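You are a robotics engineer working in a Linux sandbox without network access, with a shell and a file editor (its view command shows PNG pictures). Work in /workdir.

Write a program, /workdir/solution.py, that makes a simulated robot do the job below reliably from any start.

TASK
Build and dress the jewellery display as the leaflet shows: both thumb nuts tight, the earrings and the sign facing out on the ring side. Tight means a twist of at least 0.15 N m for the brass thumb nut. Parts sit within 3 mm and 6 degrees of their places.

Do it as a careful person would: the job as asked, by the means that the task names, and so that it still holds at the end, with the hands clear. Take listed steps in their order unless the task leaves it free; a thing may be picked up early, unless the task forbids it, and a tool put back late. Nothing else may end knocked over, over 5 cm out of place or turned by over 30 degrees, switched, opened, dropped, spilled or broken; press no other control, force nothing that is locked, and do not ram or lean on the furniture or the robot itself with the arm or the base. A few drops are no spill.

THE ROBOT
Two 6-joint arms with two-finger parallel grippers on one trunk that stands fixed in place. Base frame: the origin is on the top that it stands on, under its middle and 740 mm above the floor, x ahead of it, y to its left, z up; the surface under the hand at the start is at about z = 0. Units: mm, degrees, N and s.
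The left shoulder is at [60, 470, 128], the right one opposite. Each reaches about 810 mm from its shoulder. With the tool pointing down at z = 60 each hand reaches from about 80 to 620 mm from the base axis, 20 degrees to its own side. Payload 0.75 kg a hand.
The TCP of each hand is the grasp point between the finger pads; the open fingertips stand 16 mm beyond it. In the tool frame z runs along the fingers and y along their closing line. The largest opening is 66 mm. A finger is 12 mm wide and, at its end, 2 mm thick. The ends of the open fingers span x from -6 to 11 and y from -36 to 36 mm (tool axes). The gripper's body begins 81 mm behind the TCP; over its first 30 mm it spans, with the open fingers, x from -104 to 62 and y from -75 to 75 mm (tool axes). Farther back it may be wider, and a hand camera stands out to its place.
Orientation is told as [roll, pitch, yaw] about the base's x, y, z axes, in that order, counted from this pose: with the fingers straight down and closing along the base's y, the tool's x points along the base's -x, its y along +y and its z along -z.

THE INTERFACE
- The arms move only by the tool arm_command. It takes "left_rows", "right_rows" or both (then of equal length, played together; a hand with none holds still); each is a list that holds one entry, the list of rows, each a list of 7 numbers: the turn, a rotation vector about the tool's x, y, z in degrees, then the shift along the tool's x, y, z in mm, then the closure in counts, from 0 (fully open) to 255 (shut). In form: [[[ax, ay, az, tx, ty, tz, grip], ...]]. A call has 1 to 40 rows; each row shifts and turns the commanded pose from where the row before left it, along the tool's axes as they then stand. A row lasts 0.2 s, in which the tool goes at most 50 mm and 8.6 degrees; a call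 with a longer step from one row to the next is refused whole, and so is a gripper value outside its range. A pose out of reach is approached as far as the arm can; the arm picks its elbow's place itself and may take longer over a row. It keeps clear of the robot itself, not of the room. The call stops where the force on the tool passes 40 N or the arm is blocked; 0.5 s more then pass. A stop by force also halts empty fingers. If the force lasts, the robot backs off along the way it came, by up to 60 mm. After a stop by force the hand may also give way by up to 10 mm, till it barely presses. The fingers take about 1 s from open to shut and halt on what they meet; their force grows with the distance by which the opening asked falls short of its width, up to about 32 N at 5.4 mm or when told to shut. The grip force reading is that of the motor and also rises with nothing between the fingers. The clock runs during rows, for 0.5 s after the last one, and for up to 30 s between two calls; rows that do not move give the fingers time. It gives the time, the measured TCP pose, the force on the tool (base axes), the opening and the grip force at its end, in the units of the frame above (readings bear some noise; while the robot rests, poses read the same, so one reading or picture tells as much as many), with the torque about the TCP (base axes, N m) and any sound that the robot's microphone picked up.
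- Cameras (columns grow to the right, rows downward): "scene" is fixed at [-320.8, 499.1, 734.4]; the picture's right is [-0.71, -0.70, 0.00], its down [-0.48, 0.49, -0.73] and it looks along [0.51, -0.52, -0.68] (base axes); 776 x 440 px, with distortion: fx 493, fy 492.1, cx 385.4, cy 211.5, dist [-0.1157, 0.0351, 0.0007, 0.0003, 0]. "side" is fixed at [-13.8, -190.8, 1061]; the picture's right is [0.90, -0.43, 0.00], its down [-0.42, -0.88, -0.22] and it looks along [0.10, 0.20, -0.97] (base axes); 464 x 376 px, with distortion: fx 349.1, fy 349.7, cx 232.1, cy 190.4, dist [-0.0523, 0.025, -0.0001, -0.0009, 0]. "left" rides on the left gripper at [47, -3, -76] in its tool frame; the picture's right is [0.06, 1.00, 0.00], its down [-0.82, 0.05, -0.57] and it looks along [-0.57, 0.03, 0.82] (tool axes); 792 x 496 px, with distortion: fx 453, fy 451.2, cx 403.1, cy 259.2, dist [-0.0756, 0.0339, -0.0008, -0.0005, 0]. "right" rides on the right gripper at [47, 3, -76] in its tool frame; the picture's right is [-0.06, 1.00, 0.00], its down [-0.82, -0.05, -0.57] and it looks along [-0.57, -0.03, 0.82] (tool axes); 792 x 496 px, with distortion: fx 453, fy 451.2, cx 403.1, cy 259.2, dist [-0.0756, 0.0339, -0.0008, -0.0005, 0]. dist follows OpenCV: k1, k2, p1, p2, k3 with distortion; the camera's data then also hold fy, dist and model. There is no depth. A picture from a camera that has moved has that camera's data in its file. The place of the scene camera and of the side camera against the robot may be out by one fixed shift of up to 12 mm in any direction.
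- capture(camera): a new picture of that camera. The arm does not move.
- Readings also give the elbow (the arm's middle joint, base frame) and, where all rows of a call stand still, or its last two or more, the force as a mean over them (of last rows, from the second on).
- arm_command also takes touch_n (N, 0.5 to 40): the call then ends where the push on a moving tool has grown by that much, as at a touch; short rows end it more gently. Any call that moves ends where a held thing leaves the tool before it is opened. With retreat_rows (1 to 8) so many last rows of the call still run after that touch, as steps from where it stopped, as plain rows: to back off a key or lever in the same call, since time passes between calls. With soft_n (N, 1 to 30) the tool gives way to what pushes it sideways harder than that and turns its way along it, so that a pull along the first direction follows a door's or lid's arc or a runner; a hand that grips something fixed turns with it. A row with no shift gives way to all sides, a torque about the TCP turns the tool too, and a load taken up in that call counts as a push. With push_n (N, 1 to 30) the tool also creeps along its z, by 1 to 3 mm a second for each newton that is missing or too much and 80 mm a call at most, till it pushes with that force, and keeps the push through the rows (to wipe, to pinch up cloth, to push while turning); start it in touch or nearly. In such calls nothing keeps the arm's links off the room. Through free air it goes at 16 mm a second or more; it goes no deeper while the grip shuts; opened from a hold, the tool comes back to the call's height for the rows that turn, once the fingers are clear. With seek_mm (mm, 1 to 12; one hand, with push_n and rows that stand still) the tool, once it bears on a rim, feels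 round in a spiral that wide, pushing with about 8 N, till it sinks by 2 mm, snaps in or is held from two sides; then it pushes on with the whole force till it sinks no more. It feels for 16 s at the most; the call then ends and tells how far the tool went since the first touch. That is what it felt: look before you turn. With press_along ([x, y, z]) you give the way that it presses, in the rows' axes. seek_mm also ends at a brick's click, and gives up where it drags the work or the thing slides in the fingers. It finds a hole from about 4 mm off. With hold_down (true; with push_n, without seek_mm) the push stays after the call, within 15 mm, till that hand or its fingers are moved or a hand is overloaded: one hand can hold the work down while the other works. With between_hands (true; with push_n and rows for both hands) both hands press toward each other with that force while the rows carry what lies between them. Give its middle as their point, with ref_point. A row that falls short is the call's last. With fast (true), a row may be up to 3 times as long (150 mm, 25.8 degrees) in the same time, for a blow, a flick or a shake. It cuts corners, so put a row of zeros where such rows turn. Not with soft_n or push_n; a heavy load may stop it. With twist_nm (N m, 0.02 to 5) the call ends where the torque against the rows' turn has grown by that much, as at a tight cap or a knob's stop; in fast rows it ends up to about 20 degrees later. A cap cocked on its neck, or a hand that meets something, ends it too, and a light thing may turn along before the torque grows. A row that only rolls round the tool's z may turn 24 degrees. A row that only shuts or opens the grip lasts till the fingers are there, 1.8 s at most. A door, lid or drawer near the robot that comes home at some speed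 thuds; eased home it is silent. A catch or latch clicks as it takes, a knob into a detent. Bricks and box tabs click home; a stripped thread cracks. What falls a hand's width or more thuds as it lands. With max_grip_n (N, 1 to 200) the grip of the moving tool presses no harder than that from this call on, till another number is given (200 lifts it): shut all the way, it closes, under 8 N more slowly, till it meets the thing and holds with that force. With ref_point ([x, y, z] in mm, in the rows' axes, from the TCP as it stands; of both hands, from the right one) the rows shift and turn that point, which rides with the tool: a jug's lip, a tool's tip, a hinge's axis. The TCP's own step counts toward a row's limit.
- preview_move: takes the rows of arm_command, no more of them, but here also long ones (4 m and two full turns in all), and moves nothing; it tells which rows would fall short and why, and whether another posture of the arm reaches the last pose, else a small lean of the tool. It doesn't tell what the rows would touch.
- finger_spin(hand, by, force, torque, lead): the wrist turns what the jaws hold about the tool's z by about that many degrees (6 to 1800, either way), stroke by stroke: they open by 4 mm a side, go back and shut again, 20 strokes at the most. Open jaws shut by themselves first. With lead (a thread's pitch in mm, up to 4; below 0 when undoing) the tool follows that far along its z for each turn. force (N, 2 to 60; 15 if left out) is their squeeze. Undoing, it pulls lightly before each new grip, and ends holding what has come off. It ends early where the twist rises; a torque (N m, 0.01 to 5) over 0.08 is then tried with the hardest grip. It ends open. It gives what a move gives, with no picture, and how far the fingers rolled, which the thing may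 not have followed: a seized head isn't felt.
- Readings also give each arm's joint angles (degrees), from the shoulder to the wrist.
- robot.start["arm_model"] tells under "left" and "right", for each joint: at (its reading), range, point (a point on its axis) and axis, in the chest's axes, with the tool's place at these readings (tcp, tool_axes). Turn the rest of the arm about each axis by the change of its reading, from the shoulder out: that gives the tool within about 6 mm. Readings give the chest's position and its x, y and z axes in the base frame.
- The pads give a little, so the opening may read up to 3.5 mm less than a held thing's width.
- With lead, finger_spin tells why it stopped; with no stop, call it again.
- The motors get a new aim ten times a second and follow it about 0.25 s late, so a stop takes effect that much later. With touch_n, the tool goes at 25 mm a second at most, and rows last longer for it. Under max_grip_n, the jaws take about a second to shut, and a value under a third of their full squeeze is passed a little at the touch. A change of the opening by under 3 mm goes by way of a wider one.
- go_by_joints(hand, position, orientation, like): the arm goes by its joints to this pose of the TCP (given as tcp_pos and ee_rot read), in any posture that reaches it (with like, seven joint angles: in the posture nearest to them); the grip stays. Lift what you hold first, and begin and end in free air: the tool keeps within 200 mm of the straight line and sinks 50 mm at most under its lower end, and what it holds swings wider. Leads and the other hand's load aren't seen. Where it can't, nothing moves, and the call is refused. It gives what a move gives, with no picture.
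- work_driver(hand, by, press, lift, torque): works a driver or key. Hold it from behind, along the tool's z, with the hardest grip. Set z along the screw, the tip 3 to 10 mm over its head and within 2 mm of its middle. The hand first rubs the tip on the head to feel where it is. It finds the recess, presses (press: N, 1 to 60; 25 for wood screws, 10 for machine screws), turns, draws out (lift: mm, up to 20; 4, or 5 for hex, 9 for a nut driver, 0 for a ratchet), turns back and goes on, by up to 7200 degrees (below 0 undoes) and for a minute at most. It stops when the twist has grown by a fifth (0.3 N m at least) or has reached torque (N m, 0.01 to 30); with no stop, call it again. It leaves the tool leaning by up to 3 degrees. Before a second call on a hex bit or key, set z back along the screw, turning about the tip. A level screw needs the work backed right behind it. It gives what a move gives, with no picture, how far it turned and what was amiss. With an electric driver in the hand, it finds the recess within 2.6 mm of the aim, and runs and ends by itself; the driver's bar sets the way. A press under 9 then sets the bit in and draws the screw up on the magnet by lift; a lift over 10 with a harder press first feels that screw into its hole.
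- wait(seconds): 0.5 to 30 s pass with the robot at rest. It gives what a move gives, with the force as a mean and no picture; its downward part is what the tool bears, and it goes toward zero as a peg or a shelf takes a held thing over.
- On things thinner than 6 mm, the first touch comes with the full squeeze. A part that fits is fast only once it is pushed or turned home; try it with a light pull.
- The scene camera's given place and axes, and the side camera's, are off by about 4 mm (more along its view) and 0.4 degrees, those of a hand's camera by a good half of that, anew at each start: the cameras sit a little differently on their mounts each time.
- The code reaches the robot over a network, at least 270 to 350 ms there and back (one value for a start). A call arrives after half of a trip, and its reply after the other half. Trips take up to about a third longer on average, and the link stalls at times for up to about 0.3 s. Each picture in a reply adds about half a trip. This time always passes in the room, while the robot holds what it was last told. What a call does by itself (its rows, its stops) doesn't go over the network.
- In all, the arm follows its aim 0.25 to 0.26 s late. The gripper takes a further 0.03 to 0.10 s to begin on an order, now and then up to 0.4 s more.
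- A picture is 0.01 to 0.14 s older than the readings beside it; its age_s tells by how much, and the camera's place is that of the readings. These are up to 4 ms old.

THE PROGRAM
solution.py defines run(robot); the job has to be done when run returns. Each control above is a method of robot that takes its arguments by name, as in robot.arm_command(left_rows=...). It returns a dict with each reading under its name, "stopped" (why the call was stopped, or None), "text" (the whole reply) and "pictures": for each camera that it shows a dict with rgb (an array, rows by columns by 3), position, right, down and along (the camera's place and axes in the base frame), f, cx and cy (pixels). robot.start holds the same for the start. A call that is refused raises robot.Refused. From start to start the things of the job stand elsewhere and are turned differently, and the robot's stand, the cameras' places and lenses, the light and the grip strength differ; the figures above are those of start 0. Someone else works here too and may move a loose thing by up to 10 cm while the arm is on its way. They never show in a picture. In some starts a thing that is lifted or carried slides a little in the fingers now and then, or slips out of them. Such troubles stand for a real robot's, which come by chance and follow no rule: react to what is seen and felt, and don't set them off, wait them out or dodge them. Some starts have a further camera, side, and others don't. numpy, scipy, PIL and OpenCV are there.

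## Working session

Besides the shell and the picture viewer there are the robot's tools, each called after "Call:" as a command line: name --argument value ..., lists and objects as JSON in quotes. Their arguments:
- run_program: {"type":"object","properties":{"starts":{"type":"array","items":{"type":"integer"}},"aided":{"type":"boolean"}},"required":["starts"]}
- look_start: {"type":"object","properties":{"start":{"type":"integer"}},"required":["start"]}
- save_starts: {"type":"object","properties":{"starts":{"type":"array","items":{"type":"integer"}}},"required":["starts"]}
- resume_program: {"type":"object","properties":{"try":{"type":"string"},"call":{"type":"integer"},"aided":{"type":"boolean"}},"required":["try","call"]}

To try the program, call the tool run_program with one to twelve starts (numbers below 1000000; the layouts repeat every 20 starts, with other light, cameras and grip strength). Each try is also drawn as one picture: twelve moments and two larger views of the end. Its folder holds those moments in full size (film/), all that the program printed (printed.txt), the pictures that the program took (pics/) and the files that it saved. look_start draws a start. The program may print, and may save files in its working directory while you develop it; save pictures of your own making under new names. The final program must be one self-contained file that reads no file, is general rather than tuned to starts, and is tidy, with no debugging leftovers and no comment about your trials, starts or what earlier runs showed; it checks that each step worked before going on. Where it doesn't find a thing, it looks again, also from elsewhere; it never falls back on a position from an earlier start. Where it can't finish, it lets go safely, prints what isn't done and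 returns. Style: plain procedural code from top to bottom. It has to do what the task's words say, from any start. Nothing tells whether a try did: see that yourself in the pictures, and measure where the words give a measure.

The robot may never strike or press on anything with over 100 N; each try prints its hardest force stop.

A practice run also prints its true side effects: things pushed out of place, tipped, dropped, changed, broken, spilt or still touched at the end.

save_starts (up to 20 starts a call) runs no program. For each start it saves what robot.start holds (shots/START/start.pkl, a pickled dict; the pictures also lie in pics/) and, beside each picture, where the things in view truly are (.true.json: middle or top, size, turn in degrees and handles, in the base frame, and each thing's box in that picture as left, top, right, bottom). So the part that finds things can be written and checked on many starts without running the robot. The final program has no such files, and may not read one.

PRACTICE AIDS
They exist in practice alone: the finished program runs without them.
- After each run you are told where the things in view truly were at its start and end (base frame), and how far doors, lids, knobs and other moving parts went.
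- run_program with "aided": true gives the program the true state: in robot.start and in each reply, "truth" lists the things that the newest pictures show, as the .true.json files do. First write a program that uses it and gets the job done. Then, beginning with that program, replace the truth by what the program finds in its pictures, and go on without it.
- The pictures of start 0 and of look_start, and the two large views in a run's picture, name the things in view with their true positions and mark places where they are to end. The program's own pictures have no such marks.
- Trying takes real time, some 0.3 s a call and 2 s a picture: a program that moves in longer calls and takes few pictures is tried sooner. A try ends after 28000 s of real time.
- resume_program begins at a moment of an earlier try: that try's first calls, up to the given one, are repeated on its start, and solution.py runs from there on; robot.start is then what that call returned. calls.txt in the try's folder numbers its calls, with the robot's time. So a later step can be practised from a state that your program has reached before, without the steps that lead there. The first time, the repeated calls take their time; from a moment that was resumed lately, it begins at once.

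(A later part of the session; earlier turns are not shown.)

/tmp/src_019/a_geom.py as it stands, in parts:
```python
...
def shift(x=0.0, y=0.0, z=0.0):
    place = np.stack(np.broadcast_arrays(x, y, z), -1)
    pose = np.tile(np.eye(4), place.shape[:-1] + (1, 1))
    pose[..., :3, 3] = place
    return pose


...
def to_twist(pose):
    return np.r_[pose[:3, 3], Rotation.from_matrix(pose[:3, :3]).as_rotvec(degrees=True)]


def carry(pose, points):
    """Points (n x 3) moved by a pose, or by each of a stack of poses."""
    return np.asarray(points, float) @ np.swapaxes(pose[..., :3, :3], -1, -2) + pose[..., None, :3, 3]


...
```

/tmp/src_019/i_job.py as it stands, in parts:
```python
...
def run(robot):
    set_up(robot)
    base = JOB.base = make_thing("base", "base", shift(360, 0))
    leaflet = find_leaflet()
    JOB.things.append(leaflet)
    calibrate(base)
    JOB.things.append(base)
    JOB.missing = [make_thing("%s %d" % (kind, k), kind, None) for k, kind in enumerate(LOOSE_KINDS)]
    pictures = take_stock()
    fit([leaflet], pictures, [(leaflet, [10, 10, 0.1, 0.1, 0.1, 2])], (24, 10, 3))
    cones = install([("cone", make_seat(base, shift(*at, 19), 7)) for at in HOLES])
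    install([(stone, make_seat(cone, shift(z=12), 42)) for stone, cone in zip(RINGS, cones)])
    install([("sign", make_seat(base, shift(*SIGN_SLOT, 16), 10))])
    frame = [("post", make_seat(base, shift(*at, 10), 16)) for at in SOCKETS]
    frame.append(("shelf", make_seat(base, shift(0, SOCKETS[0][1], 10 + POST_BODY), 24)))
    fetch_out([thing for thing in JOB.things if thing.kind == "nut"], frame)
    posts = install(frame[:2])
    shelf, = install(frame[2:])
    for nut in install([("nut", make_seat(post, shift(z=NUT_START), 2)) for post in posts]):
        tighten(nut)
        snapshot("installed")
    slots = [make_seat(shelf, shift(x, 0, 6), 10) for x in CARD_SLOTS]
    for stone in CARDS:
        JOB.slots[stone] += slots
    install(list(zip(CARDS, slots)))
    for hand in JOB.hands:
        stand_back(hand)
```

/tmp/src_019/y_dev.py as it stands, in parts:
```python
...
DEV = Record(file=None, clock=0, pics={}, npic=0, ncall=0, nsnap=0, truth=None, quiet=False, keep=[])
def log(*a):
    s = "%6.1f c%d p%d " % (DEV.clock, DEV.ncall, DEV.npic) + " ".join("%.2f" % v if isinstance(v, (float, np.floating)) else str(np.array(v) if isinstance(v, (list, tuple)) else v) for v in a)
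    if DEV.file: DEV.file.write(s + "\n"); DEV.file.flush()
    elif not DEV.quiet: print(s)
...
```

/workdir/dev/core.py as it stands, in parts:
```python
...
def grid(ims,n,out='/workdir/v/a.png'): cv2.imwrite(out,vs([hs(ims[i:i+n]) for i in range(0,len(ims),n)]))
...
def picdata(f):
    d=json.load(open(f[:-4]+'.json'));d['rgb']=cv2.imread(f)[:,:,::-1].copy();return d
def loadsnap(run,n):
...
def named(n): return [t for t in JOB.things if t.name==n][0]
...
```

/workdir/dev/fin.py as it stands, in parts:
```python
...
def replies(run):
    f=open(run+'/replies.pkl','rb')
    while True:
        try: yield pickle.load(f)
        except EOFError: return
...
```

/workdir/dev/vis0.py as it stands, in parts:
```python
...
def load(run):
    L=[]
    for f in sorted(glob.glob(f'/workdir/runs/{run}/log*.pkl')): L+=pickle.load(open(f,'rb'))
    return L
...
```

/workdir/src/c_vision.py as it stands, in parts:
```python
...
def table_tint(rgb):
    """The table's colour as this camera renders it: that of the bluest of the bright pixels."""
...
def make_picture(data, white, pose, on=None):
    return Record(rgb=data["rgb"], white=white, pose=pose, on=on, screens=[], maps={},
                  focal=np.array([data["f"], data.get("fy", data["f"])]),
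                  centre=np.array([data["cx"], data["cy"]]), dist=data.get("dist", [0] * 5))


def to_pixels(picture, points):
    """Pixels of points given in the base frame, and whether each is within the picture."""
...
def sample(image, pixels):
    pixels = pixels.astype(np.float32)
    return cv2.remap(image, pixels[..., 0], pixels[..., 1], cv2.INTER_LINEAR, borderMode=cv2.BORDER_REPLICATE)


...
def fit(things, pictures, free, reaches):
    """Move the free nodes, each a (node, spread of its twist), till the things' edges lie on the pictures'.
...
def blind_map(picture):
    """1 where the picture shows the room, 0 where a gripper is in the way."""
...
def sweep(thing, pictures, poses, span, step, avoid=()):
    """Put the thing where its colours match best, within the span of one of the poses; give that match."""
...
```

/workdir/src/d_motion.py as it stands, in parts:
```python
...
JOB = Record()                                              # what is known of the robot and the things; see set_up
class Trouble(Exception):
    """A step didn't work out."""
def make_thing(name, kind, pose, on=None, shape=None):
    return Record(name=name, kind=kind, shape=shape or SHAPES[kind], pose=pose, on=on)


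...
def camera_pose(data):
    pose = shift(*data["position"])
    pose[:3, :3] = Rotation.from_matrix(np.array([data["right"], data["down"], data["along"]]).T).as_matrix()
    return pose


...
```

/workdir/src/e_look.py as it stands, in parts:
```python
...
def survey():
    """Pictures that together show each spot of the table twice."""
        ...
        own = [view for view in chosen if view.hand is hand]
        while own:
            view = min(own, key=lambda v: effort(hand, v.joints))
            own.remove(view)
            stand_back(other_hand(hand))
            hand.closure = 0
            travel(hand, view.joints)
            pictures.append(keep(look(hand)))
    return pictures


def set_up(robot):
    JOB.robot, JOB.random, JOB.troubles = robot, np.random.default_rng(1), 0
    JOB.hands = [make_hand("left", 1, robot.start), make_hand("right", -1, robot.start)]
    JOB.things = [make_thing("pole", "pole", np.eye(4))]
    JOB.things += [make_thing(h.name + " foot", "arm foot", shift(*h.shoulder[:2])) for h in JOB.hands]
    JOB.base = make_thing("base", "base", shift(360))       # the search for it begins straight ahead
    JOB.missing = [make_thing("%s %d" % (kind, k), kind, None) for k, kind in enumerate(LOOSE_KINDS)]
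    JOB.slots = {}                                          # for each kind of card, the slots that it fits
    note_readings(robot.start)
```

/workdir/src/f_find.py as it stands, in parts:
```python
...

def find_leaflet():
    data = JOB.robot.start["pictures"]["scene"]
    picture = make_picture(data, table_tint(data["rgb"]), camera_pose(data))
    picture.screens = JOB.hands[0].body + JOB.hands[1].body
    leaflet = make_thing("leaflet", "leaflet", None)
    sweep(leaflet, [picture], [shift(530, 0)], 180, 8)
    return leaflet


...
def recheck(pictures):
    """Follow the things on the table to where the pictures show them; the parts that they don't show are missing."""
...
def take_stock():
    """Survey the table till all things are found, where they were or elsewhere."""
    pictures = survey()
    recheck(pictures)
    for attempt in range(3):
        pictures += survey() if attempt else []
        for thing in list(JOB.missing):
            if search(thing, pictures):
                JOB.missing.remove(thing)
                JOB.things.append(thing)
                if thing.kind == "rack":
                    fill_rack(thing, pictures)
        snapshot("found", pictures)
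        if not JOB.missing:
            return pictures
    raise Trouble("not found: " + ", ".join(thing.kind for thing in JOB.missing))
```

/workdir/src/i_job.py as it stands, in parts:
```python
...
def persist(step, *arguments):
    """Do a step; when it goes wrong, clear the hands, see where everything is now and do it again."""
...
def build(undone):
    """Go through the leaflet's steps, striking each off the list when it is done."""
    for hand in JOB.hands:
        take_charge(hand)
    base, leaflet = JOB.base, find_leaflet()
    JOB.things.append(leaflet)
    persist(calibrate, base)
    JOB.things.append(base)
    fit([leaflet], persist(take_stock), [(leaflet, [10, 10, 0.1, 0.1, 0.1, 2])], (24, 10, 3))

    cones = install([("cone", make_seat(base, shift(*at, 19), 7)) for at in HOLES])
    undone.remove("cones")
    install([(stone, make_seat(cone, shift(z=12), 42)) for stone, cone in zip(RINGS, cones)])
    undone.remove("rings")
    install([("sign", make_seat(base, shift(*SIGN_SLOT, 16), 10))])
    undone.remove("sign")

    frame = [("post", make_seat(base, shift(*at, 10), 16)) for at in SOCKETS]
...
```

```bash
cd /workdir && cat > dev/t23.py <<'E'
from core import *
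DEV.quiet=True
for run in sys.argv[1:]:
    try: P=loadsnap(run,1)[0]
    except Exception as e: print(run,e);continue
    L=named('leaflet')
    sweep(L,P,[shift(530,0)],180,8);fit([L],P,[(L,[10,10,.1,.1,.1,2])],(24,10,3));ref=L.pose[:2,3].copy()
    start=pickle.load(open(f'/workdir/runs/{run}/replies.pkl','rb'))[1]
    start['pictures']={os.path.basename(f)[4:-4]:picdata(f) for f in glob.glob(f'/workdir/runs/{run}/pics/000_*.png')}
    set_up(Record(start=start))
    Q={}
    for c,d in start['pictures'].items():
        Q[c]=make_picture(d,table_tint(d['rgb']),camera_pose(d));Q[c].screens=JOB.hands[0].body+JOB.hands[1].body
    o=[]
    for names in (['scene'],['left','right'],['scene','left','right'],list(Q)):
        sc=sweep(L,[Q[c] for c in names],[shift(530,0)],180,8);o.append('%s %.2f'%((L.pose[:2,3]-ref).round().astype(int),sc))
    print(run,*o,len(Q),flush=True)
E
cd dev && python t23.py $(ls ../runs | grep -E "^(018|019|021)")
```

```text
018_start11 [-10   3] 0.18 [-2  3] 0.34 [-2  3] 0.26 [-10   3] 0.26 4
018_start2 [ -5 -12] 0.38 [ 3 12] 0.43 [ -5 -12] 0.31 [ -5 -12] 0.28 4
018_start4 [ -7 -71] 0.30 [ 9 -7] 0.39 [ 9 -7] 0.27 [  9 -23] 0.21 4
018_start5 [-11 -34] 0.41 [ -3 -10] 0.50 [-11 -10] 0.45 [-11 -10] 0.33 4
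018_start7 [ 18 -12] 0.30 [  10 -148] 0.40 [ 18 -12] 0.33 [10 -4] 0.27 4
018_start8 [  6 -17] 0.24 [  22 -161] 0.37 [-2 -9] 0.23 [22 -9] 0.22 4
019_start20 [13 -9] 0.32 [-3 -1] 0.34 [13 -9] 0.25 [-3 -1] 0.25 4
019_start21 [20  0] 0.37 [-20  -8] 0.34 [ 20 -16] 0.23 [ 20 -16] 0.22 4
019_start22 [ 4 -5] 0.38 [12  3] 0.43 [ 4 -5] 0.32 [4 3] 0.23 4
019_start23 [  7 -14] 0.23 [ -9 106] 0.38 [ 7 -6] 0.19 [ 7 -6] 0.18 4
019_start24 [-19  -3] 0.16 [5 5] 0.30 [-19  -3] 0.22 [-19  -3] 0.20 4
019_start26 [ 11 -19] 0.23 [3 5] 0.31 [  3 -11] 0.28 [ 11 -11] 0.25 4
019_start27 [13 -7] 0.33 [205  17] 0.27 [5 1] 0.31 [5 1] 0.22 4
019_start28 [ 12 -22] 0.30 [-4 -6] 0.38 [ 12 -14] 0.28 [ 12 -22] 0.22 4
019_start29 [  0 -14] 0.39 [136  18] 0.30 [ 0 -6] 0.34 [  0 -14] 0.29 4
019_start30 [ 1 17] 0.21 [-7 25] 0.41 [-7 25] 0.30 [-7 25] 0.23 4
019_start34 [ 13 -19] 0.26 [21  5] 0.27 [ 13 -11] 0.22 [ 13 -19] 0.23 4
019_start35 [ -1 -16] 0.30 [15 -8] 0.36 [ -1 -16] 0.20 [  7 -16] 0.23 4
021_start31 [1 4] 0.23 [ 1 -4] 0.34 [1 4] 0.28 [ 1 12] 0.28 4
021_start32 [ 14 -15] 0.33 [-10  -7] 0.33 [14 -7] 0.30 [14 -7] 0.22 4
021_start33 [-11   4] 0.43 [5 4] 0.34 [-11   4] 0.41 [-11   4] 0.29 4
021_start36 [ 27 -17] 0.23 [ -5 143] 0.38 [-5 -1] 0.29 [-5 -1] 0.25 4
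021_start37 [  9 -11] 0.50 [ 33 181] 0.47 [  9 -11] 0.47 [  9 -11] 0.39 4
021_start38 [  1 -21] 0.24 [-15   3] 0.35 [  1 -21] 0.19 [  1 -21] 0.21 4
021_start39 [-6 -9] 0.39 [114 -17] 0.34 [ -6 -25] 0.32 [-6 -9] 0.28 4
021_start45 [  71 -101] 0.34 [  -1 -165] 0.38 [-1 -5] 0.34 [-1 -5] 0.29 4
021_start50 [-17  -5] 0.32 [-25  19] 0.37 [-17  -5] 0.23 [-9 -5] 0.23 4
021_start52 [ -6 -22] 0.38 [-14   2] 0.30 [ -6 -14] 0.31 [ -6 -14] 0.26 4
021_start53 [11 -2] 0.32 [-5  6] 0.33 [-5  6] 0.30 [11 -2] 0.25 4
021_start56 [ 38 -19] 0.17 [-2  5] 0.33 [ -2 -27] 0.16 [-2 -3] 0.20 4
```

```bash
cd /workdir && cat dev/rep.py && python - <<'E'
import sys; sys.path.insert(0,'dev')
def rep(f,a,b):
    s=open('src/'+f).read(); assert s.count(a)==1,(f,a,s.count(a)); open('src/'+f,'w').write(s.replace(a,b))
rep('f_find.py','''def find_leaflet():
    data = JOB.robot.start["pictures"]["scene"]
    picture = make_picture(data, table_tint(data["rgb"]), camera_pose(data))
    picture.screens = JOB.hands[0].body + JOB.hands[1].body
    leaflet = make_thing("leaflet", "leaflet", None)
    sweep(leaflet, [picture], [shift(530, 0)], 180, 8)
    return leaflet
''','''def first_pictures():
    pictures = [make_picture(data, table_tint(data["rgb"]), camera_pose(data))
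                for data in JOB.robot.start["pictures"].values()]
    for picture in pictures:
        picture.screens = JOB.hands[0].body + JOB.hands[1].body
    return pictures


def find_leaflet(pictures):
    """Search the far half of the table for the leaflet's stand, which the arms must keep clear of."""
    sweep(JOB.leaflet, pictures, [shift(530, 0)], 180, 8)
    fit([JOB.leaflet], pictures, [(JOB.leaflet, [10, 10, 0.1, 0.1, 0.1, 2])], (24, 10, 3))
    log("leaflet", to_twist(JOB.leaflet.pose))
''')
rep('f_find.py','''    pictures = survey()
    recheck(pictures)
''','''    pictures = survey()
    find_leaflet(pictures)
    recheck(pictures)
''')
rep('f_find.py','''            return pictures
    raise Trouble("not found''','''            return
    raise Trouble("not found''')
rep('i_job.py','''    base, leaflet = JOB.base, find_leaflet()
    JOB.things.append(leaflet)
''','''    base = JOB.base
    find_leaflet(first_pictures())
    JOB.things.append(JOB.leaflet)
''')
rep('i_job.py','''    fit([leaflet], persist(take_stock), [(leaflet, [10, 10, 0.1, 0.1, 0.1, 2])], (24, 10, 3))
''','''    persist(take_stock)
''')
rep('e_look.py','''    JOB.missing = [make''','''    JOB.leaflet = make_thing("leaflet", "leaflet", None)
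    JOB.missing = [make''')
E
grep -n "take_stock" src/*.py
cat > dev/t23.py <<'E'
from core import *
DEV.quiet=True
for run in sys.argv[1:]:
    n=[int(l.split()[4]) for l in open(f'/workdir/runs/{run}/log.txt') if 'SNAP' in l and 'found' in l]
    o=[]
    for k in sorted({n[0],n[-1]}):
        P=loadsnap(run,k)[0]
        L=JOB.leaflet=named('leaflet');find_leaflet(P);ref=to_twist(L.pose)[[0,1,5]];o.append(ref.round())
    start=pickle.load(open(f'/workdir/runs/{run}/replies.pkl','rb'))[1]
    start['pictures']={os.path.basename(f)[4:-4]:picdata(f) for f in glob.glob(f'/workdir/runs/{run}/pics/000_*.png')}
    set_up(Record(start=start));find_leaflet(first_pictures())
    print(run,*o,(to_twist(JOB.leaflet.pose)[[0,1,5]]-ref).round(),flush=True)
E
cd dev && python t23.py $(ls ../runs | grep -E "^(018|019|021)")
```

```text
import glob
def rep(a,b,count=1):
    n=0
    for f in glob.glob('/workdir/src/*.py'):
        s=open(f).read()
        if a in s:
            n+=s.count(a);open(f,'w').write(s.replace(a,b))
    if n!=count: print('!!! replaced',n,'times:',a[:70])
def redef(src):
    import re
    for part in re.split(r'\n\n\n(?=def )',src.strip('\n')):
        name=re.match(r'def (\w+)',part).group(1);n=0
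        for f in glob.glob('/workdir/src/*.py'):
            s=open(f).read();m=re.search(r'^def %s\(.*?\n\n\n'%name,s,re.S|re.M)
            if m: n+=1;open(f,'w').write(s[:m.start()]+part+'\n\n\n'+s[m.end():])
        if n!=1: print('!!! redef',name,n)
src/f_find.py:147:def take_stock():
src/i_job.py:26:                    take_stock()
src/i_job.py:104:    persist(take_stock)
018_start11 [540. -11.   2.] [-6.  4. -3.]
018_start2 [447.  52.   1.] [448.  53.   1.] [  4. -13.  -0.]
018_start4 [545. -33.  -1.] [-0. -8. -2.]
018_start5 [485.  34.   0.] [  3. -14.  -0.]
018_start7 [488. -20.   0.] [13. -1.  0.]
018_start8 [492.   9.   0.] [13. -9.  3.]
019_start20 [437. -23.  -0.] [437. -23.  -0.] [ 3.  2. -2.]
019_start21 [550.   8.  -0.] [10.  3. -3.]
019_start22 [446.  53.   1.] [13. -1. -0.]
019_start23 [539.  -2.  -3.] [539.  -4.  -3.] [-14.   3.  -1.]
019_start24 [549. -37.  -1.] [547. -37.  -1.] [-0. -4. -2.]
019_start26 [535.  59.   2.] [535.  58.   2.] [ 5. -6. -0.]
019_start27 [485. -17.   1.] [485. -18.   1.] [14. -3.  1.]
019_start28 [494.  14.   0.] [ 10. -11.   1.]
019_start29 [546. -42.  -0.] [545. -42.   0.] [  4. -11.  -1.]
019_start30 [545. -17.   3.] [-6. 19.  1.]
019_start34 [445.  11.  -0.] [ 15. -28.   1.]
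019_start35 [547. -40.   0.] [548. -39.   0.] [10. -8.  1.]
021_start31 [537. -12.   2.] [ 1. 14. -4.]
021_start32 [548. -41.  -0.] [ 2.  5. -3.]
021_start33 [541. -44.   0.] [-2.  5.  3.]
021_start36 [495.   1.   0.] [-11.   4.  -2.]
021_start37 [537. -21.   1.] [537. -21.   1.] [ 8. -5.  0.]
021_start38 [553. -27.   0.] [  5. -27.   4.]
021_start39 [496.   9.   0.] [ -5. -24.   2.]
021_start45 [483.  37.   1.] [483.  37.   1.] [  5. -11.  -1.]
021_start50 [547. -19.   3.] [ -4. -12.   2.]
021_start52 [544. -42.  -0.] [ -2. -17.  -0.]
021_start53 [543. -46.  -0.] [543. -46.  -0.] [8. 6. 4.]
021_start56 [492.   3.   0.] [493.   2.   0.] [ 3.  2. -1.]
```

```bash
cd /workdir && cat dev/fin.py; cd dev; python fin.py 021; python na.py 021; grep leans ../runs/021*/log.txt | cut -c9-100
```

```text
# fin.py RUN...: last true pose of each part, relative to the base
import sys,pickle,glob,numpy as np
def replies(run):
    f=open(run+'/replies.pkl','rb')
    while True:
        try: yield pickle.load(f)
        except EOFError: return
if __name__=='__main__':
  for run in sorted(sum([glob.glob('/workdir/runs/'+a+'*') for a in sys.argv[1:]],[])):
    last={}
    for name,r in replies(run):
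        for t in r.get('truth') or []:
            last[t['name']]=t
    B=last['display base'];a=np.radians(B['yaw']);R=np.array([[np.cos(a),np.sin(a),0],[-np.sin(a),np.cos(a),0],[0,0,1]])
    s=run.split('_')[-1]+': '
    for n,t in last.items():
        if any(k in n for k in('card','sign','shelf','ring ','post')) or n.endswith('ring'):
            c=R@(np.array(t['centre'])-[*B['centre'][:2],0])
            s+='%s(%.0f %.0f %.0f|%d) '%(n.split()[0][:4],*c,t['tilt'])
    print(s)
  print(last['lapis earring card'],last['brass thumb nut'])
start31: squa(-112 36 70|0) slot(1 37 113|0) ring(-100 -34 46|0) jade(-101 -34 36|0) ambe(-45 -34 36|0) amet(9 -33 36|0) turq(-56 34 144|0) carn(-0 33 144|1) lapi(55 33 144|1) smal(82 -33 39|0) 
start32: squa(111 37 70|0) slot(-1 37 113|0) ring(-44 -34 46|0) jade(-99 -35 36|0) ambe(-44 -33 36|0) amet(12 -33 36|0) turq(-57 33 144|1) carn(-1 34 144|0) lapi(55 34 144|1) smal(83 -33 39|0) 
start33: squa(112 36 70|0) slot(-0 36 113|0) ring(-45 -34 46|0) jade(-100 -34 36|0) ambe(-44 -34 36|0) amet(10 -33 36|0) turq(-57 32 144|1) carn(-1 32 144|1) lapi(55 32 144|1) smal(82 -34 39|0) 
start36: squa(112 36 70|0) slot(-0 35 113|0) ring(-100 -34 46|0) jade(-99 -33 36|0) ambe(-45 -35 36|0) amet(9 -34 36|0) turq(-57 32 144|1) carn(-1 32 144|1) lapi(55 32 144|1) smal(81 -34 39|0) 
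start37: squa(113 35 70|0) slot(0 36 113|0) ring(9 -34 46|0) jade(-99 -32 36|0) ambe(-44 -33 36|0) amet(9 -33 36|0) turq(-57 33 144|1) carn(-1 33 144|2) lapi(55 32 144|1) smal(81 -34 39|0) 
start38: squa(112 37 70|0) slot(-0 36 113|0) ring(11 -34 46|0) jade(-99 -34 36|0) ambe(-44 -33 36|0) amet(12 -32 36|0) turq(-57 34 144|0) carn(-1 33 144|2) lapi(55 33 144|1) smal(82 -33 39|0) 
start39: squa(-112 36 70|0) slot(0 36 113|0) ring(-100 -34 46|0) jade(-101 -35 36|0) ambe(-46 -34 36|0) amet(10 -33 36|0) turq(-55 33 144|1) carn(0 33 144|1) lapi(56 33 144|0) smal(83 -34 39|0) 
start45: squa(183 61 60|0) slot(27 -138 8|0) ring(-145 -146 27|0) jade(-197 -29 5|0) ambe(-280 -127 5|0) amet(-197 -140 5|0) turq(414 -31 41|6) carn(317 21 41|6) lapi(331 -48 41|6) smal(399 37 31|0) 
start50: squa(112 37 70|0) slot(0 35 113|0) ring(-45 -34 46|0) jade(-99 -34 36|0) ambe(-44 -34 36|0) amet(10 -33 36|0) turq(-57 31 144|1) carn(-0 32 144|1) lapi(56 33 144|1) smal(82 -34 39|0) 
start52: squa(111 37 70|0) slot(0 37 113|0) ring(-44 -33 46|0) jade(-99 -34 36|0) ambe(-44 -33 36|0) amet(11 -32 36|0) turq(-57 33 144|1) carn(-1 33 144|2) lapi(55 34 144|1) smal(82 -33 39|0) 
start53: squa(111 35 70|0) slot(-0 36 113|0) ring(-100 -33 46|0) jade(-101 -34 36|0) ambe(-46 -33 36|0) amet(9 -34 36|0) turq(-56 33 144|1) carn(-1 33 144|1) lapi(56 33 144|0) smal(81 -34 39|0) card(252 -10 9|0) 
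start56: squa(112 35 70|0) slot(0 36 113|0) ring(-99 -34 46|0) jade(-99 -34 36|0) ambe(-44 -34 36|0) amet(11 -34 36|0) turq(-57 32 144|2) carn(-1 32 144|2) lapi(55 33 144|1) smal(82 -35 39|0) 
{'name': 'lapis earring card', 'centre': [373.0, -67.0, 144.0], 'size': [46.0, 6.0, 66.0], 'yaw': -91.0, 'tilt': 1, 'foot_top_z': [111.0, 177.0]} {'name': 'brass thumb nut', 'centre': [374.0, -124.0, 129.0], 'size': [25.0, 25.0, 17.0], 'yaw': 127.0, 'tilt': 0, 'foot_top_z': [121.0, 138.0]}
start31 |  +12 z129 base-2 |  +15 z129 base-2 | last 0.23 m3 0.21 first 0.04 | last 0.21 m3 0.20 first 0.04
start32 |  +14 z129 base-1 |  +16 z129 base-1 | last 0.26 m3 0.22 first 0.03 | last 0.28 m3 0.23 first 0.04
start33 |  +16 z129 base-1 |  +17 z129 base-1 | last 0.25 m3 0.22 first 0.01 | last 0.26 m3 0.22 first -0.01
start36 |  +17 z129 base-2 |  +16 z129 base-2 | last 0.32 m3 0.25 first 0.02 | last 0.26 m3 0.21 first -0.01
start37 |  +15 z129 base-2 |  +14 z129 base-2 | last 0.25 m3 0.20 first 0.01 | last 0.23 m3 0.21 first 0.01
start38 |  +14 z129 base-3 |  +14 z129 base-3 | last 0.23 m3 0.20 first 0.01 | last 0.28 m3 0.23 first 0.03
start39 |  +11 z129 base-1 |  +17 z129 base-1 | last 0.30 m3 0.24 first 0.02 | last 0.26 m3 0.22 first 0.06
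start45
start50 |  +14 z129 base-3 |  +13 z129 base-3 | last 0.22 m3 0.20 first 0.07 | last 0.27 m3 0.20 first -0.00
start52 |  +15 z129 base-3 |  +14 z129 base-3 | last 0.23 m3 0.22 first -0.01 | last 0.25 m3 0.21 first 0.01
start53 |  +14 z129 base-2 |   +9 z129 base-1 | last 0.23 m3 0.20 first 0.01 | last 0.26 m3 0.20 first 0.06
start56 |  +17 z129 base-1 |  +14 z129 base-1 | last 0.25 m3 0.23 first 0.00 | last 0.29 m3 0.22 first 0.04
021_start31/log.txt:1710.2 c837 p249 leans 1.07 1.64 3.30
021_start32/log.txt:1732.8 c832 p235 leans 0.53 3.03 3.30
021_start33/log.txt:1809.1 c879 p250 leans 1.05 2.31 2.16
021_start36/log.txt:1568.9 c758 p223 leans 0.49 0.29 0.81
021_start37/log.txt:1769.7 c866 p256 leans 2.21 3.00 2.69
021_start38/log.txt:1675.2 c803 p233 leans 3.95 2.94 1.99
021_start38/log.txt:1721.2 c822 p238 leans 0.44 1.92 2.19
021_start39/log.txt:1652.7 c795 p235 leans 2.74 2.62 2.03
021_start50/log.txt:1791.0 c847 p242 leans 1.44 1.29 0.97
021_start52/log.txt:1751.3 c861 p246 leans 1.62 2.06 1.06
021_start53/log.txt:1631.6 c819 p253 leans 1.61 1.66 0.95
021_start56/log.txt:1644.0 c792 p238 leans 3.19 1.20 0.77
```

```bash
cd /workdir && cat > dev/t24.py <<'E'
from core import *
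DEV.quiet=True
ims=[]
for run in sys.argv[1:]:
    P=loadsnap(run,1)[0]
    L=JOB.leaflet=named('leaflet');find_leaflet(P)
    k=1.25
    u,v=np.meshgrid(np.arange(210,-210,-1/k),np.arange(110,0,-1/k))
    pts=carry(L.pose,np.stack([v*155/285.7,u,v*240/285.7],-1))
    best=np.zeros(u.shape+(3,),np.uint8);q=np.zeros(u.shape)
    for p in P:
        px,seen=to_pixels(p,pts);ok=seen*sample(cv2.erode(blind_map(p),np.ones((15,15),np.uint8)),px)
        w=ok*(ok.mean()+.01)
        im=sample(p.rgb,px)[:,:,::-1];m=w>q;best[m]=im[m];q[m]=w[m]
    cv2.putText(best,run[4:],(2,12),0,.45,(0,0,255));ims.append(best)
grid(ims,3)
E
rm -f v/a.png; cd dev && python t24.py 019_start30 021_start31 021_start32 021_start33 019_start34 019_start35 021_start36 021_start37 021_start38 021_start39 021_start45 021_start50 021_start52 021_start53 021_start56
```

```text
(no output)
```

View /workdir/v/a.png

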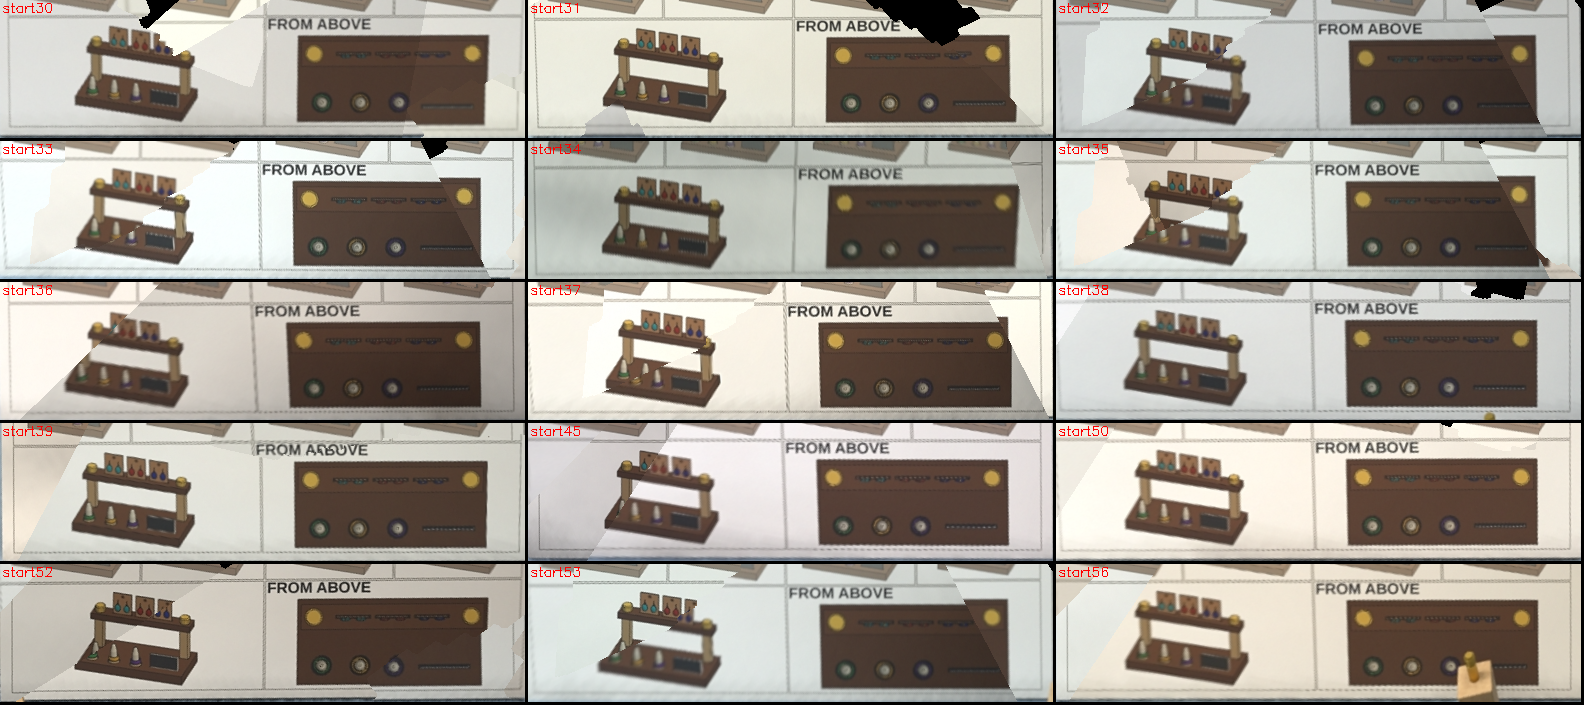

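```bash
cd /workdir && cat src/g_grips.py src/h_handle.py
```

```text
# ---------------------------------------------------------------------------
# Choosing grips
# ---------------------------------------------------------------------------

def make_hold(width, height, symmetry, half=0):
    """A part's width between the fingers, the height of the pinch, the turn that leaves it alike, its half length."""
    return Record(width=width, height=height, turns=turn(Z, np.arange(0.0, 360, symmetry)),
                  sides=(0, 180) if symmetry == 360 else (0,), ends=[[-half, 0, 0], [half, 0, 0]])


HOLDS = {
    "cone": make_hold(16, 22, 15), "sign": make_hold(3, 33, 360, 35), "post": make_hold(20, 55, 90, 10),
    "shelf": make_hold(36, 6.5, 180, 112), "nut": make_hold(25, 7.5, 15),
    **{stone: make_hold(24.6, 5, 15) for stone in RINGS}, **{stone: make_hold(1.6, 55, 360, 23) for stone in CARDS},
}
PADS = [PINCH[:3, 3]]


def grip_on(kind, side=0, tilt=0):
    """A tool pose, in a part's frame, by which the part can be held."""
    return shift(z=HOLDS[kind].height) @ turn(Z, side) @ turn(Y, tilt) @ DOWN @ inv(PINCH)


def standoff(part):
    """How far the tool backs off till the fingers are clear of the part."""
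    return part.shape.corners[:, 2].max() - HOLDS[part.kind].height + 35 + 25 * (part.kind in RINGS)


def carriers(node):
    return [thing for thing in JOB.things if rides_on(node.on, thing)]


def toppled(part):
    return lean(world(part)) > 45


def place_of(part):
    return part.on or make_seat(None, part.pose, 0)


def best_way(hand, grip, part, seat):
    """How awkward it is to take or leave a part at a seat with this grip, with the best turn and opening for it."""
    hold, way = HOLDS[part.kind], Record(hand=hand, grip=grip, seat=seat, cost=np.inf)
    poses = world(seat) @ hold.turns @ grip
    joints = arm_joints(hand, np.array([poses, shift(z=seat.depth + 8) @ poses,
                                        within_reach(hand, poses @ shift(z=-standoff(part)))]))
    margin = joint_margin(joints).min(0)
    able = np.flatnonzero((margin > 2) & (np.ptp(joints, axis=0).max(1) < 50))
    for spare in (24, 10) if len(able) else ():
        opening, posture = hold.width + spare, joints[0, able]
        room = clearance(hand, posture, opening, skip=[part, *carriers(seat)], floor=-20).clip(0.1, 30)
        gaps = clearance(hand, joints[:, able].reshape(-1, 6), opening, skip=[part]).reshape(3, -1).min(0)
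        costs = 40 / margin[able] + 60 / room + 120 / spare + (posture[:, 3] / 50) ** 2
        costs[(gaps <= 0) | (room < 1.5)] = np.inf
        if costs.min() < way.cost:
            way.cost, way.turn, way.opening = costs.min(), hold.turns[able[costs.argmin()]], opening
    way.cost += ((180 - lean(grip)) / 20) ** 2
    return way


def ways_at(part, seat):
    tilts = range(30, 103, 6) if toppled(part) else range(-48, 49, 6)
    return [best_way(hand, grip_on(part.kind, side, tilt), part, seat)
            for hand, side, tilt in product(JOB.hands, HOLDS[part.kind].sides, tilts)]


def cost_of(moves):
    return sum(way.cost for move in moves for way in move)


def best_move(takings, leavings):
    return min(zip(takings, leavings), key=lambda move: cost_of([move]))


def stations(part):
    """Free seats where a part can be left for a new grip: slots for cards, else open spots of the table."""
    if part.kind in JOB.slots:
        free = [slot for slot in JOB.slots[part.kind] if all(
            thing is part or norm((world(thing) - world(slot))[:3, 3]) > 4 for thing in JOB.things)]
        return [make_seat(slot.on, slot.pose @ turn(Z, angle), slot.depth) for slot in free for angle in (0, 180)]
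    ends = np.linspace(*part.shape.corners[[0, -1]] * [0, 0, 1] if toppled(part) else HOLDS[part.kind].ends, 7)
    stance = turn(Z, 180) @ LYING[part.kind] if toppled(part) else turn(Z, heading(JOB.base.pose))
    poses = shift(*TABLE_SPOTS[:, :2].T) @ stance
    room = np.min([gaps_to(thing, carry(poses, ends)).min(1) for thing in JOB.things if thing is not part], 0)
    costs = norm(TABLE_SPOTS[:, :2] - [220, 0], axis=1) - 4 * room.clip(max=70)
    return [make_seat(None, poses[k], 0) for k in np.argsort(costs) if room[k] > 40][:24:3]


def plan_moves(part, seat):
    """The easiest moves, each a way to take the part and a way to leave it, that bring it to the seat."""
    takings, leavings = ways_at(part, place_of(part)), ways_at(part, seat)
    plans = [[best_move(takings, leavings)]]
    if cost_of(plans[0]) > 70:
        for station in stations(part):
            between = ways_at(part, station)
            plans.append([best_move(takings, between), best_move(between, leavings)])
    return min(plans, key=cost_of)


# ---------------------------------------------------------------------------
# Picking parts up and setting them in
# ---------------------------------------------------------------------------

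SLIDES = np.array([shift(x, 0, z) @ turn(Y, angle)          # of a part between the pads
                   for x, z, angle in product(range(-12, 13, 4), range(-8, 21, 4), range(-30, 31, 6))])


def shown(thing, pictures):
    return max(support(thing, [picture])[0] for picture in pictures) > 0.3


def measure(hands, things, loose=None):
    """Fit the things to new pictures from these hands; give those, and the map from the room to the first hand."""
    pictures = [look(hand) for hand in hands]
    told = hands[0].pose
    match(things, pictures, hands, loose)
    if things[0] is hands[0].held and not shown(things[0], pictures):
        sweep(things[0], pictures, SLIDES @ things[0].pose, 0, 1)
        match(things, pictures, hands)
    log("measure", *[to_twist(inv(tool_pose(h, h.joints)) @ h.pose)[:3] for h in hands], *["| " + " ".join("%s %.2f/%.2f" % (t.kind, *support(t, [p])) for t in things) for p in pictures])
    snapshot("measure", pictures, things)
    return [keep(picture) for picture in pictures], told @ inv(hands[0].pose)


def confirm(things, pictures):
    for thing in things:
        if not shown(thing, pictures):
            raise Trouble("the %s isn't where it was expected" % thing.kind)


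def sight_grip(hand, part, grip):
    """Look at a part, or for an edge-on card at its slot; give the tool pose at which this hand has that grip on it."""
    things = carriers(part) if part.kind in CARDS and part.on else [part, *carriers(part)]
    pictures, to_hand = measure([hand], things)
    confirm(things[:1], pictures)
    note_pose(hand, hand.reading)
    return to_hand @ world(place_of(part)) @ grip


def reach_for(part, way):
    """Bring the open fingers round the part; give the tool pose that was aimed at."""
    hand, grip = way.hand, way.turn @ way.grip
    stand_back(other_hand(hand))
    hand.closure = 0
    travel_to(hand, world(way.seat) @ grip @ shift(z=-standoff(part)))
    goal = sight_grip(hand, part, grip)
    hand.closure = closure_for(way.opening)
    settle(hand, within_reach(hand, goal @ shift(z=22 - standoff(part))), PADS, 2)
    glide(hand, goal, 40)
    for attempt in range(3):
        goal = sight_grip(hand, part, grip)
        log("at grip", to_twist(inv(goal) @ hand.pose))
        if attempt == 2 or np.abs(carry(hand.pose - goal, PADS)).max() < 1.3:
            return goal
        settle(hand, goal, PADS, 1.0)


def draw_away(part, way):
    set_fingers(way.hand, closure_for(way.opening))
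    glide(way.hand, within_reach(way.hand, way.hand.pose @ shift(z=-standoff(part))), 50)
    set_fingers(way.hand, 0)


def pick_up(part, way):
    hand, goal = way.hand, reach_for(part, way)
    set_fingers(hand, 255)
    log("gripped", part.name, hand.width, DEV.reply[hand.name + "_gripper_force"])
    if not -3.5 < hand.width - HOLDS[part.kind].width < 2:
        set_fingers(hand, closure_for(way.opening))
        raise Trouble("the fingers didn't close on the %s as they should" % part.kind)
    hand.held, hand.taken = part, way
    part.on, part.pose = hand.pinch, inv(world(hand.pinch)) @ goal @ inv(way.grip)
    square_to_pads(hand)
    glide(hand, shift(z=way.seat.depth + 8) @ hand.pose, 20)
    glide(hand, within_reach(hand, shift(z=20) @ hand.pose), 50)
    log("lifted", hand.width)


def bring_watcher(holder, part, postures):
    """Bring the free hand to where its camera sees the most of the part and of the base; give the hands that look."""
    hand = other_hand(holder)
    near = 130 + 0.9 * part.shape.radius
    options = viewpoints(hand, [world(part)[:3, 3]], (near, near + 130), (35, 75), 12000, postures)[:80]
    scores = []
    for joints in options:
        picture = imagined_picture(hand, joints)
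        picture.screens += JOB.things + holder.body
        own, rest = (edges_in_view(thing, picture) for thing in (part, JOB.base))
        scores.append((own.length @ own.seen) * own.seen.mean() * (0.2 + rest.seen.mean()))
    log("watcher", len(options), max(scores, default=0))
    hand.closure = 0
    for joints in options[np.argsort(-np.array(scores) / (1 + 0.03 * effort(hand, options)))[:4]]:
        route = plan_route(hand, joints, 3)
        if route:
            follow(hand, route)
            return [holder, hand]
    return [holder]


def watch_with_both(part):
    for hand in sorted(JOB.hands, key=lambda one: one.pose[2, 3]):
        bring_watcher(other_hand(hand), part, [other_hand(hand).joints])


def landmarks(seat):
    """The things by which a seat is sighted: those that carry it, and the posts and shelf that stand with it."""
    beneath = carriers(seat)
    return [thing for thing in JOB.things if thing in beneath
            or thing.kind in ("post", "shelf") and JOB.base in beneath and rides_on(thing, JOB.base)]


def tool_over(way, height, stance=np.eye(4)):
    """The tool pose that holds the part at that height over its seat."""
    return shift(z=height) @ world(way.seat) @ stance @ way.turn @ inv(way.hand.pinch.pose @ way.hand.held.pose)


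def corner_first(part, way):
    """The stances in which a card dips one corner into its slot, slides to that end and straightens up.

    It is the corner away from the hand, toward which pressing drives the card, if the arm reaches that far.
    """
    for corner, _, _ in sorted(HOLDS[part.kind].ends, key=lambda end: -way.grip[:3, 2] @ end):
        stances = [shift(corner + slide * np.sign(corner)) @ turn(Y, np.degrees(rise / corner)) @ shift(-corner)
                   for slide, rise in ((-3, 3.2), (-3, 3.2), (3, 3.2), (2, 2))]
        if joint_margin(arm_joints(way.hand, tool_over(way, way.seat.depth + 8, stances[0]))) > 2:
            break
    return stances


def line_up(part, way, hands, stance):
    """Hold the part just over its seat, as the cameras see the two; give its ends and the map to the hand."""
    hand, things = way.hand, [part, *landmarks(way.seat)]
    for attempt in range(5):
        pictures, to_hand = measure(hands, things)
        confirm([part] + [thing for thing in things if thing.on is None], pictures)
        ends = carry(hand.pinch.pose @ part.pose, HOLDS[part.kind].ends)
        goal = to_hand @ tool_over(way, way.seat.depth, stance)
        miss = landing_miss(hand, goal, ends)
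        log("in hand", to_twist(inv(PINCH) @ hand.pinch.pose @ part.pose @ way.grip @ PINCH), "miss", miss)
        if attempt == 4 or attempt > 0 and miss < 1.2:
            return ends, to_hand
        settle(hand, goal, ends, 0.8, 7)


def press_home(part, way, hands):
    """Lower the part into its seat and press it, wiggling it if it catches; if it stays out, lift it and try again."""
    hand, seat = way.hand, way.seat
    stances = corner_first(part, way) if part.kind in JOB.slots else [np.eye(4)]
    for _ in range(5):
        ends, to_hand = line_up(part, way, hands, stances[0])
        lower(hand, to_hand @ tool_over(way, seat.depth - 4, stances[0]), ends)
        log("entered", to_twist(inv(to_hand @ world(seat) @ way.turn) @ world(part)), hand.force)
        for sunk, stance in zip((5.5, 6.5, 10), stances[1:]):
            glide(hand, to_hand @ tool_over(way, seat.depth - sunk, stance), 8)
            log("slid", to_twist(inv(to_hand @ world(seat) @ way.turn) @ world(part)), hand.force)
        glide(hand, to_hand @ tool_over(way, max(seat.depth - 9, -6)), 15)
        if height_over(seat, part, to_hand) > max(seat.depth - 4, 1.2):
            log("caught", to_twist(inv(to_hand @ world(seat) @ way.turn) @ world(part)), hand.force)
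            glide(hand, to_hand @ tool_over(way, seat.depth - 8), 1.2, 4)
        if height_over(seat, part, to_hand) < seat.depth - 3:
            glide(hand, to_hand @ tool_over(way, -6), 15)
        log("pressed", to_twist(inv(to_hand @ world(seat) @ way.turn) @ world(part)), hand.force)
        relax(hand)
        _, to_hand = measure(hands, [part, *landmarks(seat)])
        log("seen", to_twist(inv(world(seat) @ way.turn) @ world(part)), hand.force)
        if height_over(seat, part, np.eye(4)) < np.clip(seat.depth / 2, 2.5, 6):
            return
        note_pose(hand, hand.reading)
        glide(hand, shift(z=seat.depth + 10 - height_over(seat, part, to_hand)) @ hand.pose, 20)
    raise Trouble("the %s doesn't go into its place" % part.kind)


def height_over(seat, part, to_hand):
    return (world(part) - to_hand @ world(seat))[2, 3]


def let_go(part, way):
    way.hand.held = None
    part.on, part.pose = (way.seat, np.eye(4)) if way.seat.on else (None, way.seat.pose)
    draw_away(part, way)


def check_seating(part, hands):
    """See that a part sits as it should. If these hands' cameras don't show it, look again from elsewhere."""
    seat = part.on
    if not shown(part, measure(hands, [part, *landmarks(seat)], part)[0]):
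        watch_with_both(part)
        if not shown(part, measure(JOB.hands, [part, *landmarks(seat)], part)[0]):
            lose(part)
            raise Trouble("the %s isn't in its place" % part.kind)
    log("placed", part.name, to_twist(part.pose))
    log_truth(part)
    if norm(part.pose[:3, 3]) > 4.5 or lean(part.pose) > (11 if part.kind in CARDS else 6):
        attach(part, make_seat(seat.on, seat.pose @ part.pose, seat.depth))
        raise Trouble("the %s doesn't sit right" % part.kind)


def set_in(part, way):
    hand, seat = way.hand, way.seat
    travel_to(hand, tool_over(way, seat.depth + 22))
    leaving = within_reach(hand, tool_over(way, 0) @ shift(z=[0, -standoff(part)]))
    hands = bring_watcher(hand, part, [hand.joints, *arm_joints(hand, leaving)])
    press_home(part, way, hands)
    let_go(part, way)
    if rides_on(part, JOB.base):
        check_seating(part, hands)


def put_back(hand):
    """Return a held part to where it was taken. If that can't be done by sight, let it go just over that place."""
    part, way = hand.held, hand.taken
    try:
        set_in(part, way)
    except Trouble:
        if hand.held:
            travel_to(hand, tool_over(way, way.seat.depth + 22))
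            glide(hand, tool_over(way, 1.8 * way.seat.depth), 15)
            let_go(part, way)


def move_part(part, moves):
    for taking, leaving in moves:
        log("PLAN", part.name, taking.hand.name, taking.cost, leaving.cost, 180 - lean(taking.grip), "relay" * (leaving is not moves[-1][1]))
        pick_up(part, taking)
        set_in(part, leaving)


def stand_upright(card):
    """With loose fingers, tip a card back so that its foot slides to the slot's front wall, then raise it against that.

    From anywhere else in the slot it would sag forward under its earrings.
    """
    way = min(ways_at(card, card.on), key=lambda one: one.cost)
    if way.cost == np.inf:
        raise Trouble("no hand reaches the %s" % card.kind)
    way.opening = 50
    goal = reach_for(card, way)
    set_fingers(way.hand, closure_for(5))
    for backward in (7.8, -2):
        glide(way.hand, shift(*backward * world(card.on)[:3, 1]) @ goal, 6)
        log("led", backward, (way.hand.pose - goal)[:3, 3] @ world(card.on)[:3, :3], way.hand.width, way.hand.force)
    draw_away(card, way)


# ---------------------------------------------------------------------------
# Tightening a nut
# ---------------------------------------------------------------------------

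PITCH, NUT_OPENING = 1.0, 46.0
STROKES, STROKE = 7, 305.0              # these bring a nut down to just short of the shelf
TIGHT, TWIST_AIM = 0.15, 0.195          # N m


def roll(hand, angle, step):
    """Turn the wrist alone by that angle, in steps of that size; give the torque against a clockwise turn."""
    send(hand, np.linspace(hand.target, hand.target + [0, 0, 0, 0, 0, angle], int(abs(angle) / step) + 2)[1:])
    return -hand.torque @ hand.reading[:3, 2]


def nut_grip(hand, nut, off_axis):
    """The grip from above for the start of a stroke, with the nut that far from the wrist's axis."""
    grip = shift(z=3) @ grip_on("nut") @ shift(PINCH[0, 3] - off_axis)
    return turn(Z, arm_joints(hand, within_reach(hand, world(nut.on) @ grip))[5] + STROKE / 2) @ grip


def come_down_on(hand, nut):
    grip = nut_grip(hand, nut, 0)
    hand.closure = closure_for(NUT_OPENING)
    travel_to(hand, world(nut.on) @ grip @ shift(z=-standoff(nut)))
    glide(hand, within_reach(hand, sight_grip(hand, nut, grip) @ shift(z=-12)), 30)


def lift_off(hand, height):
    set_fingers(hand, closure_for(NUT_OPENING))
    glide(hand, within_reach(hand, hand.pose @ shift(z=-height)), 40)


def grip_anew(hand, nut, off_axis):
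    """Open the fingers, turn the wrist back, centre the fingers on the nut and shut them."""
    if hand.width < HOLDS["nut"].width - 3:
        lift_off(hand, standoff(nut))
        come_down_on(hand, nut)
    elif hand.closure == 255:
        lift_off(hand, 12)
        roll(hand, -STROKE / 2 - hand.target[5], 23)
    goal = within_reach(hand, sight_grip(hand, nut, nut_grip(hand, nut, off_axis)))
    glide(hand, goal, 20)
    log("at nut", to_twist(inv(goal) @ hand.pose), 180 - lean(goal))
    if np.abs(carry(inv(goal) @ hand.pose, PADS) - PADS).max() > 1.8:
        settle(hand, goal, PADS, 1.3)
    set_fingers(hand, 255)
    relax(hand, 0)


def draw_tight(hand, friction):
    """Turn the nut on in small steps; give the most twist that it took, beyond that of its free run."""
    twists, most = [0, 0], 0
    while most < TWIST_AIM and len(twists) < 30 and hand.width > HOLDS["nut"].width - 3:
        twists.append(roll(hand, 3, 2) - friction)
        most = max(most, np.mean(twists[-3:]))
    log("twists", friction, twists, most, hand.width)
    return most


def tighten(nut, free_run):
    """Run the nut down its stud with strokes of the wrist, noting the twist of each in the list; then draw it tight."""
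    hand = min(JOB.hands, key=lambda one: norm(one.shoulder - world(nut)[:3, 3]))
    stand_back(other_hand(hand))
    come_down_on(hand, nut)
    while len(free_run) < STROKES:
        grip_anew(hand, nut, 1.5)
        free_run.append(roll(hand, STROKE, 12))
        nut.on.pose = nut.on.pose @ shift(z=-STROKE / 360 * PITCH)
        log("stroke", hand.joints[5], free_run[-1], hand.width, nut.on.pose[2, 3], hand.force)
    most = 0
    for _ in range(6):
        grip_anew(hand, nut, 2.8)
        most = max(most, draw_tight(hand, np.median(free_run)))
        if most > TIGHT + 0.02:
            break
    lift_off(hand, standoff(nut))
    log_truth(nut)
    if most < TIGHT:
        raise Trouble("a nut doesn't come tight")
```

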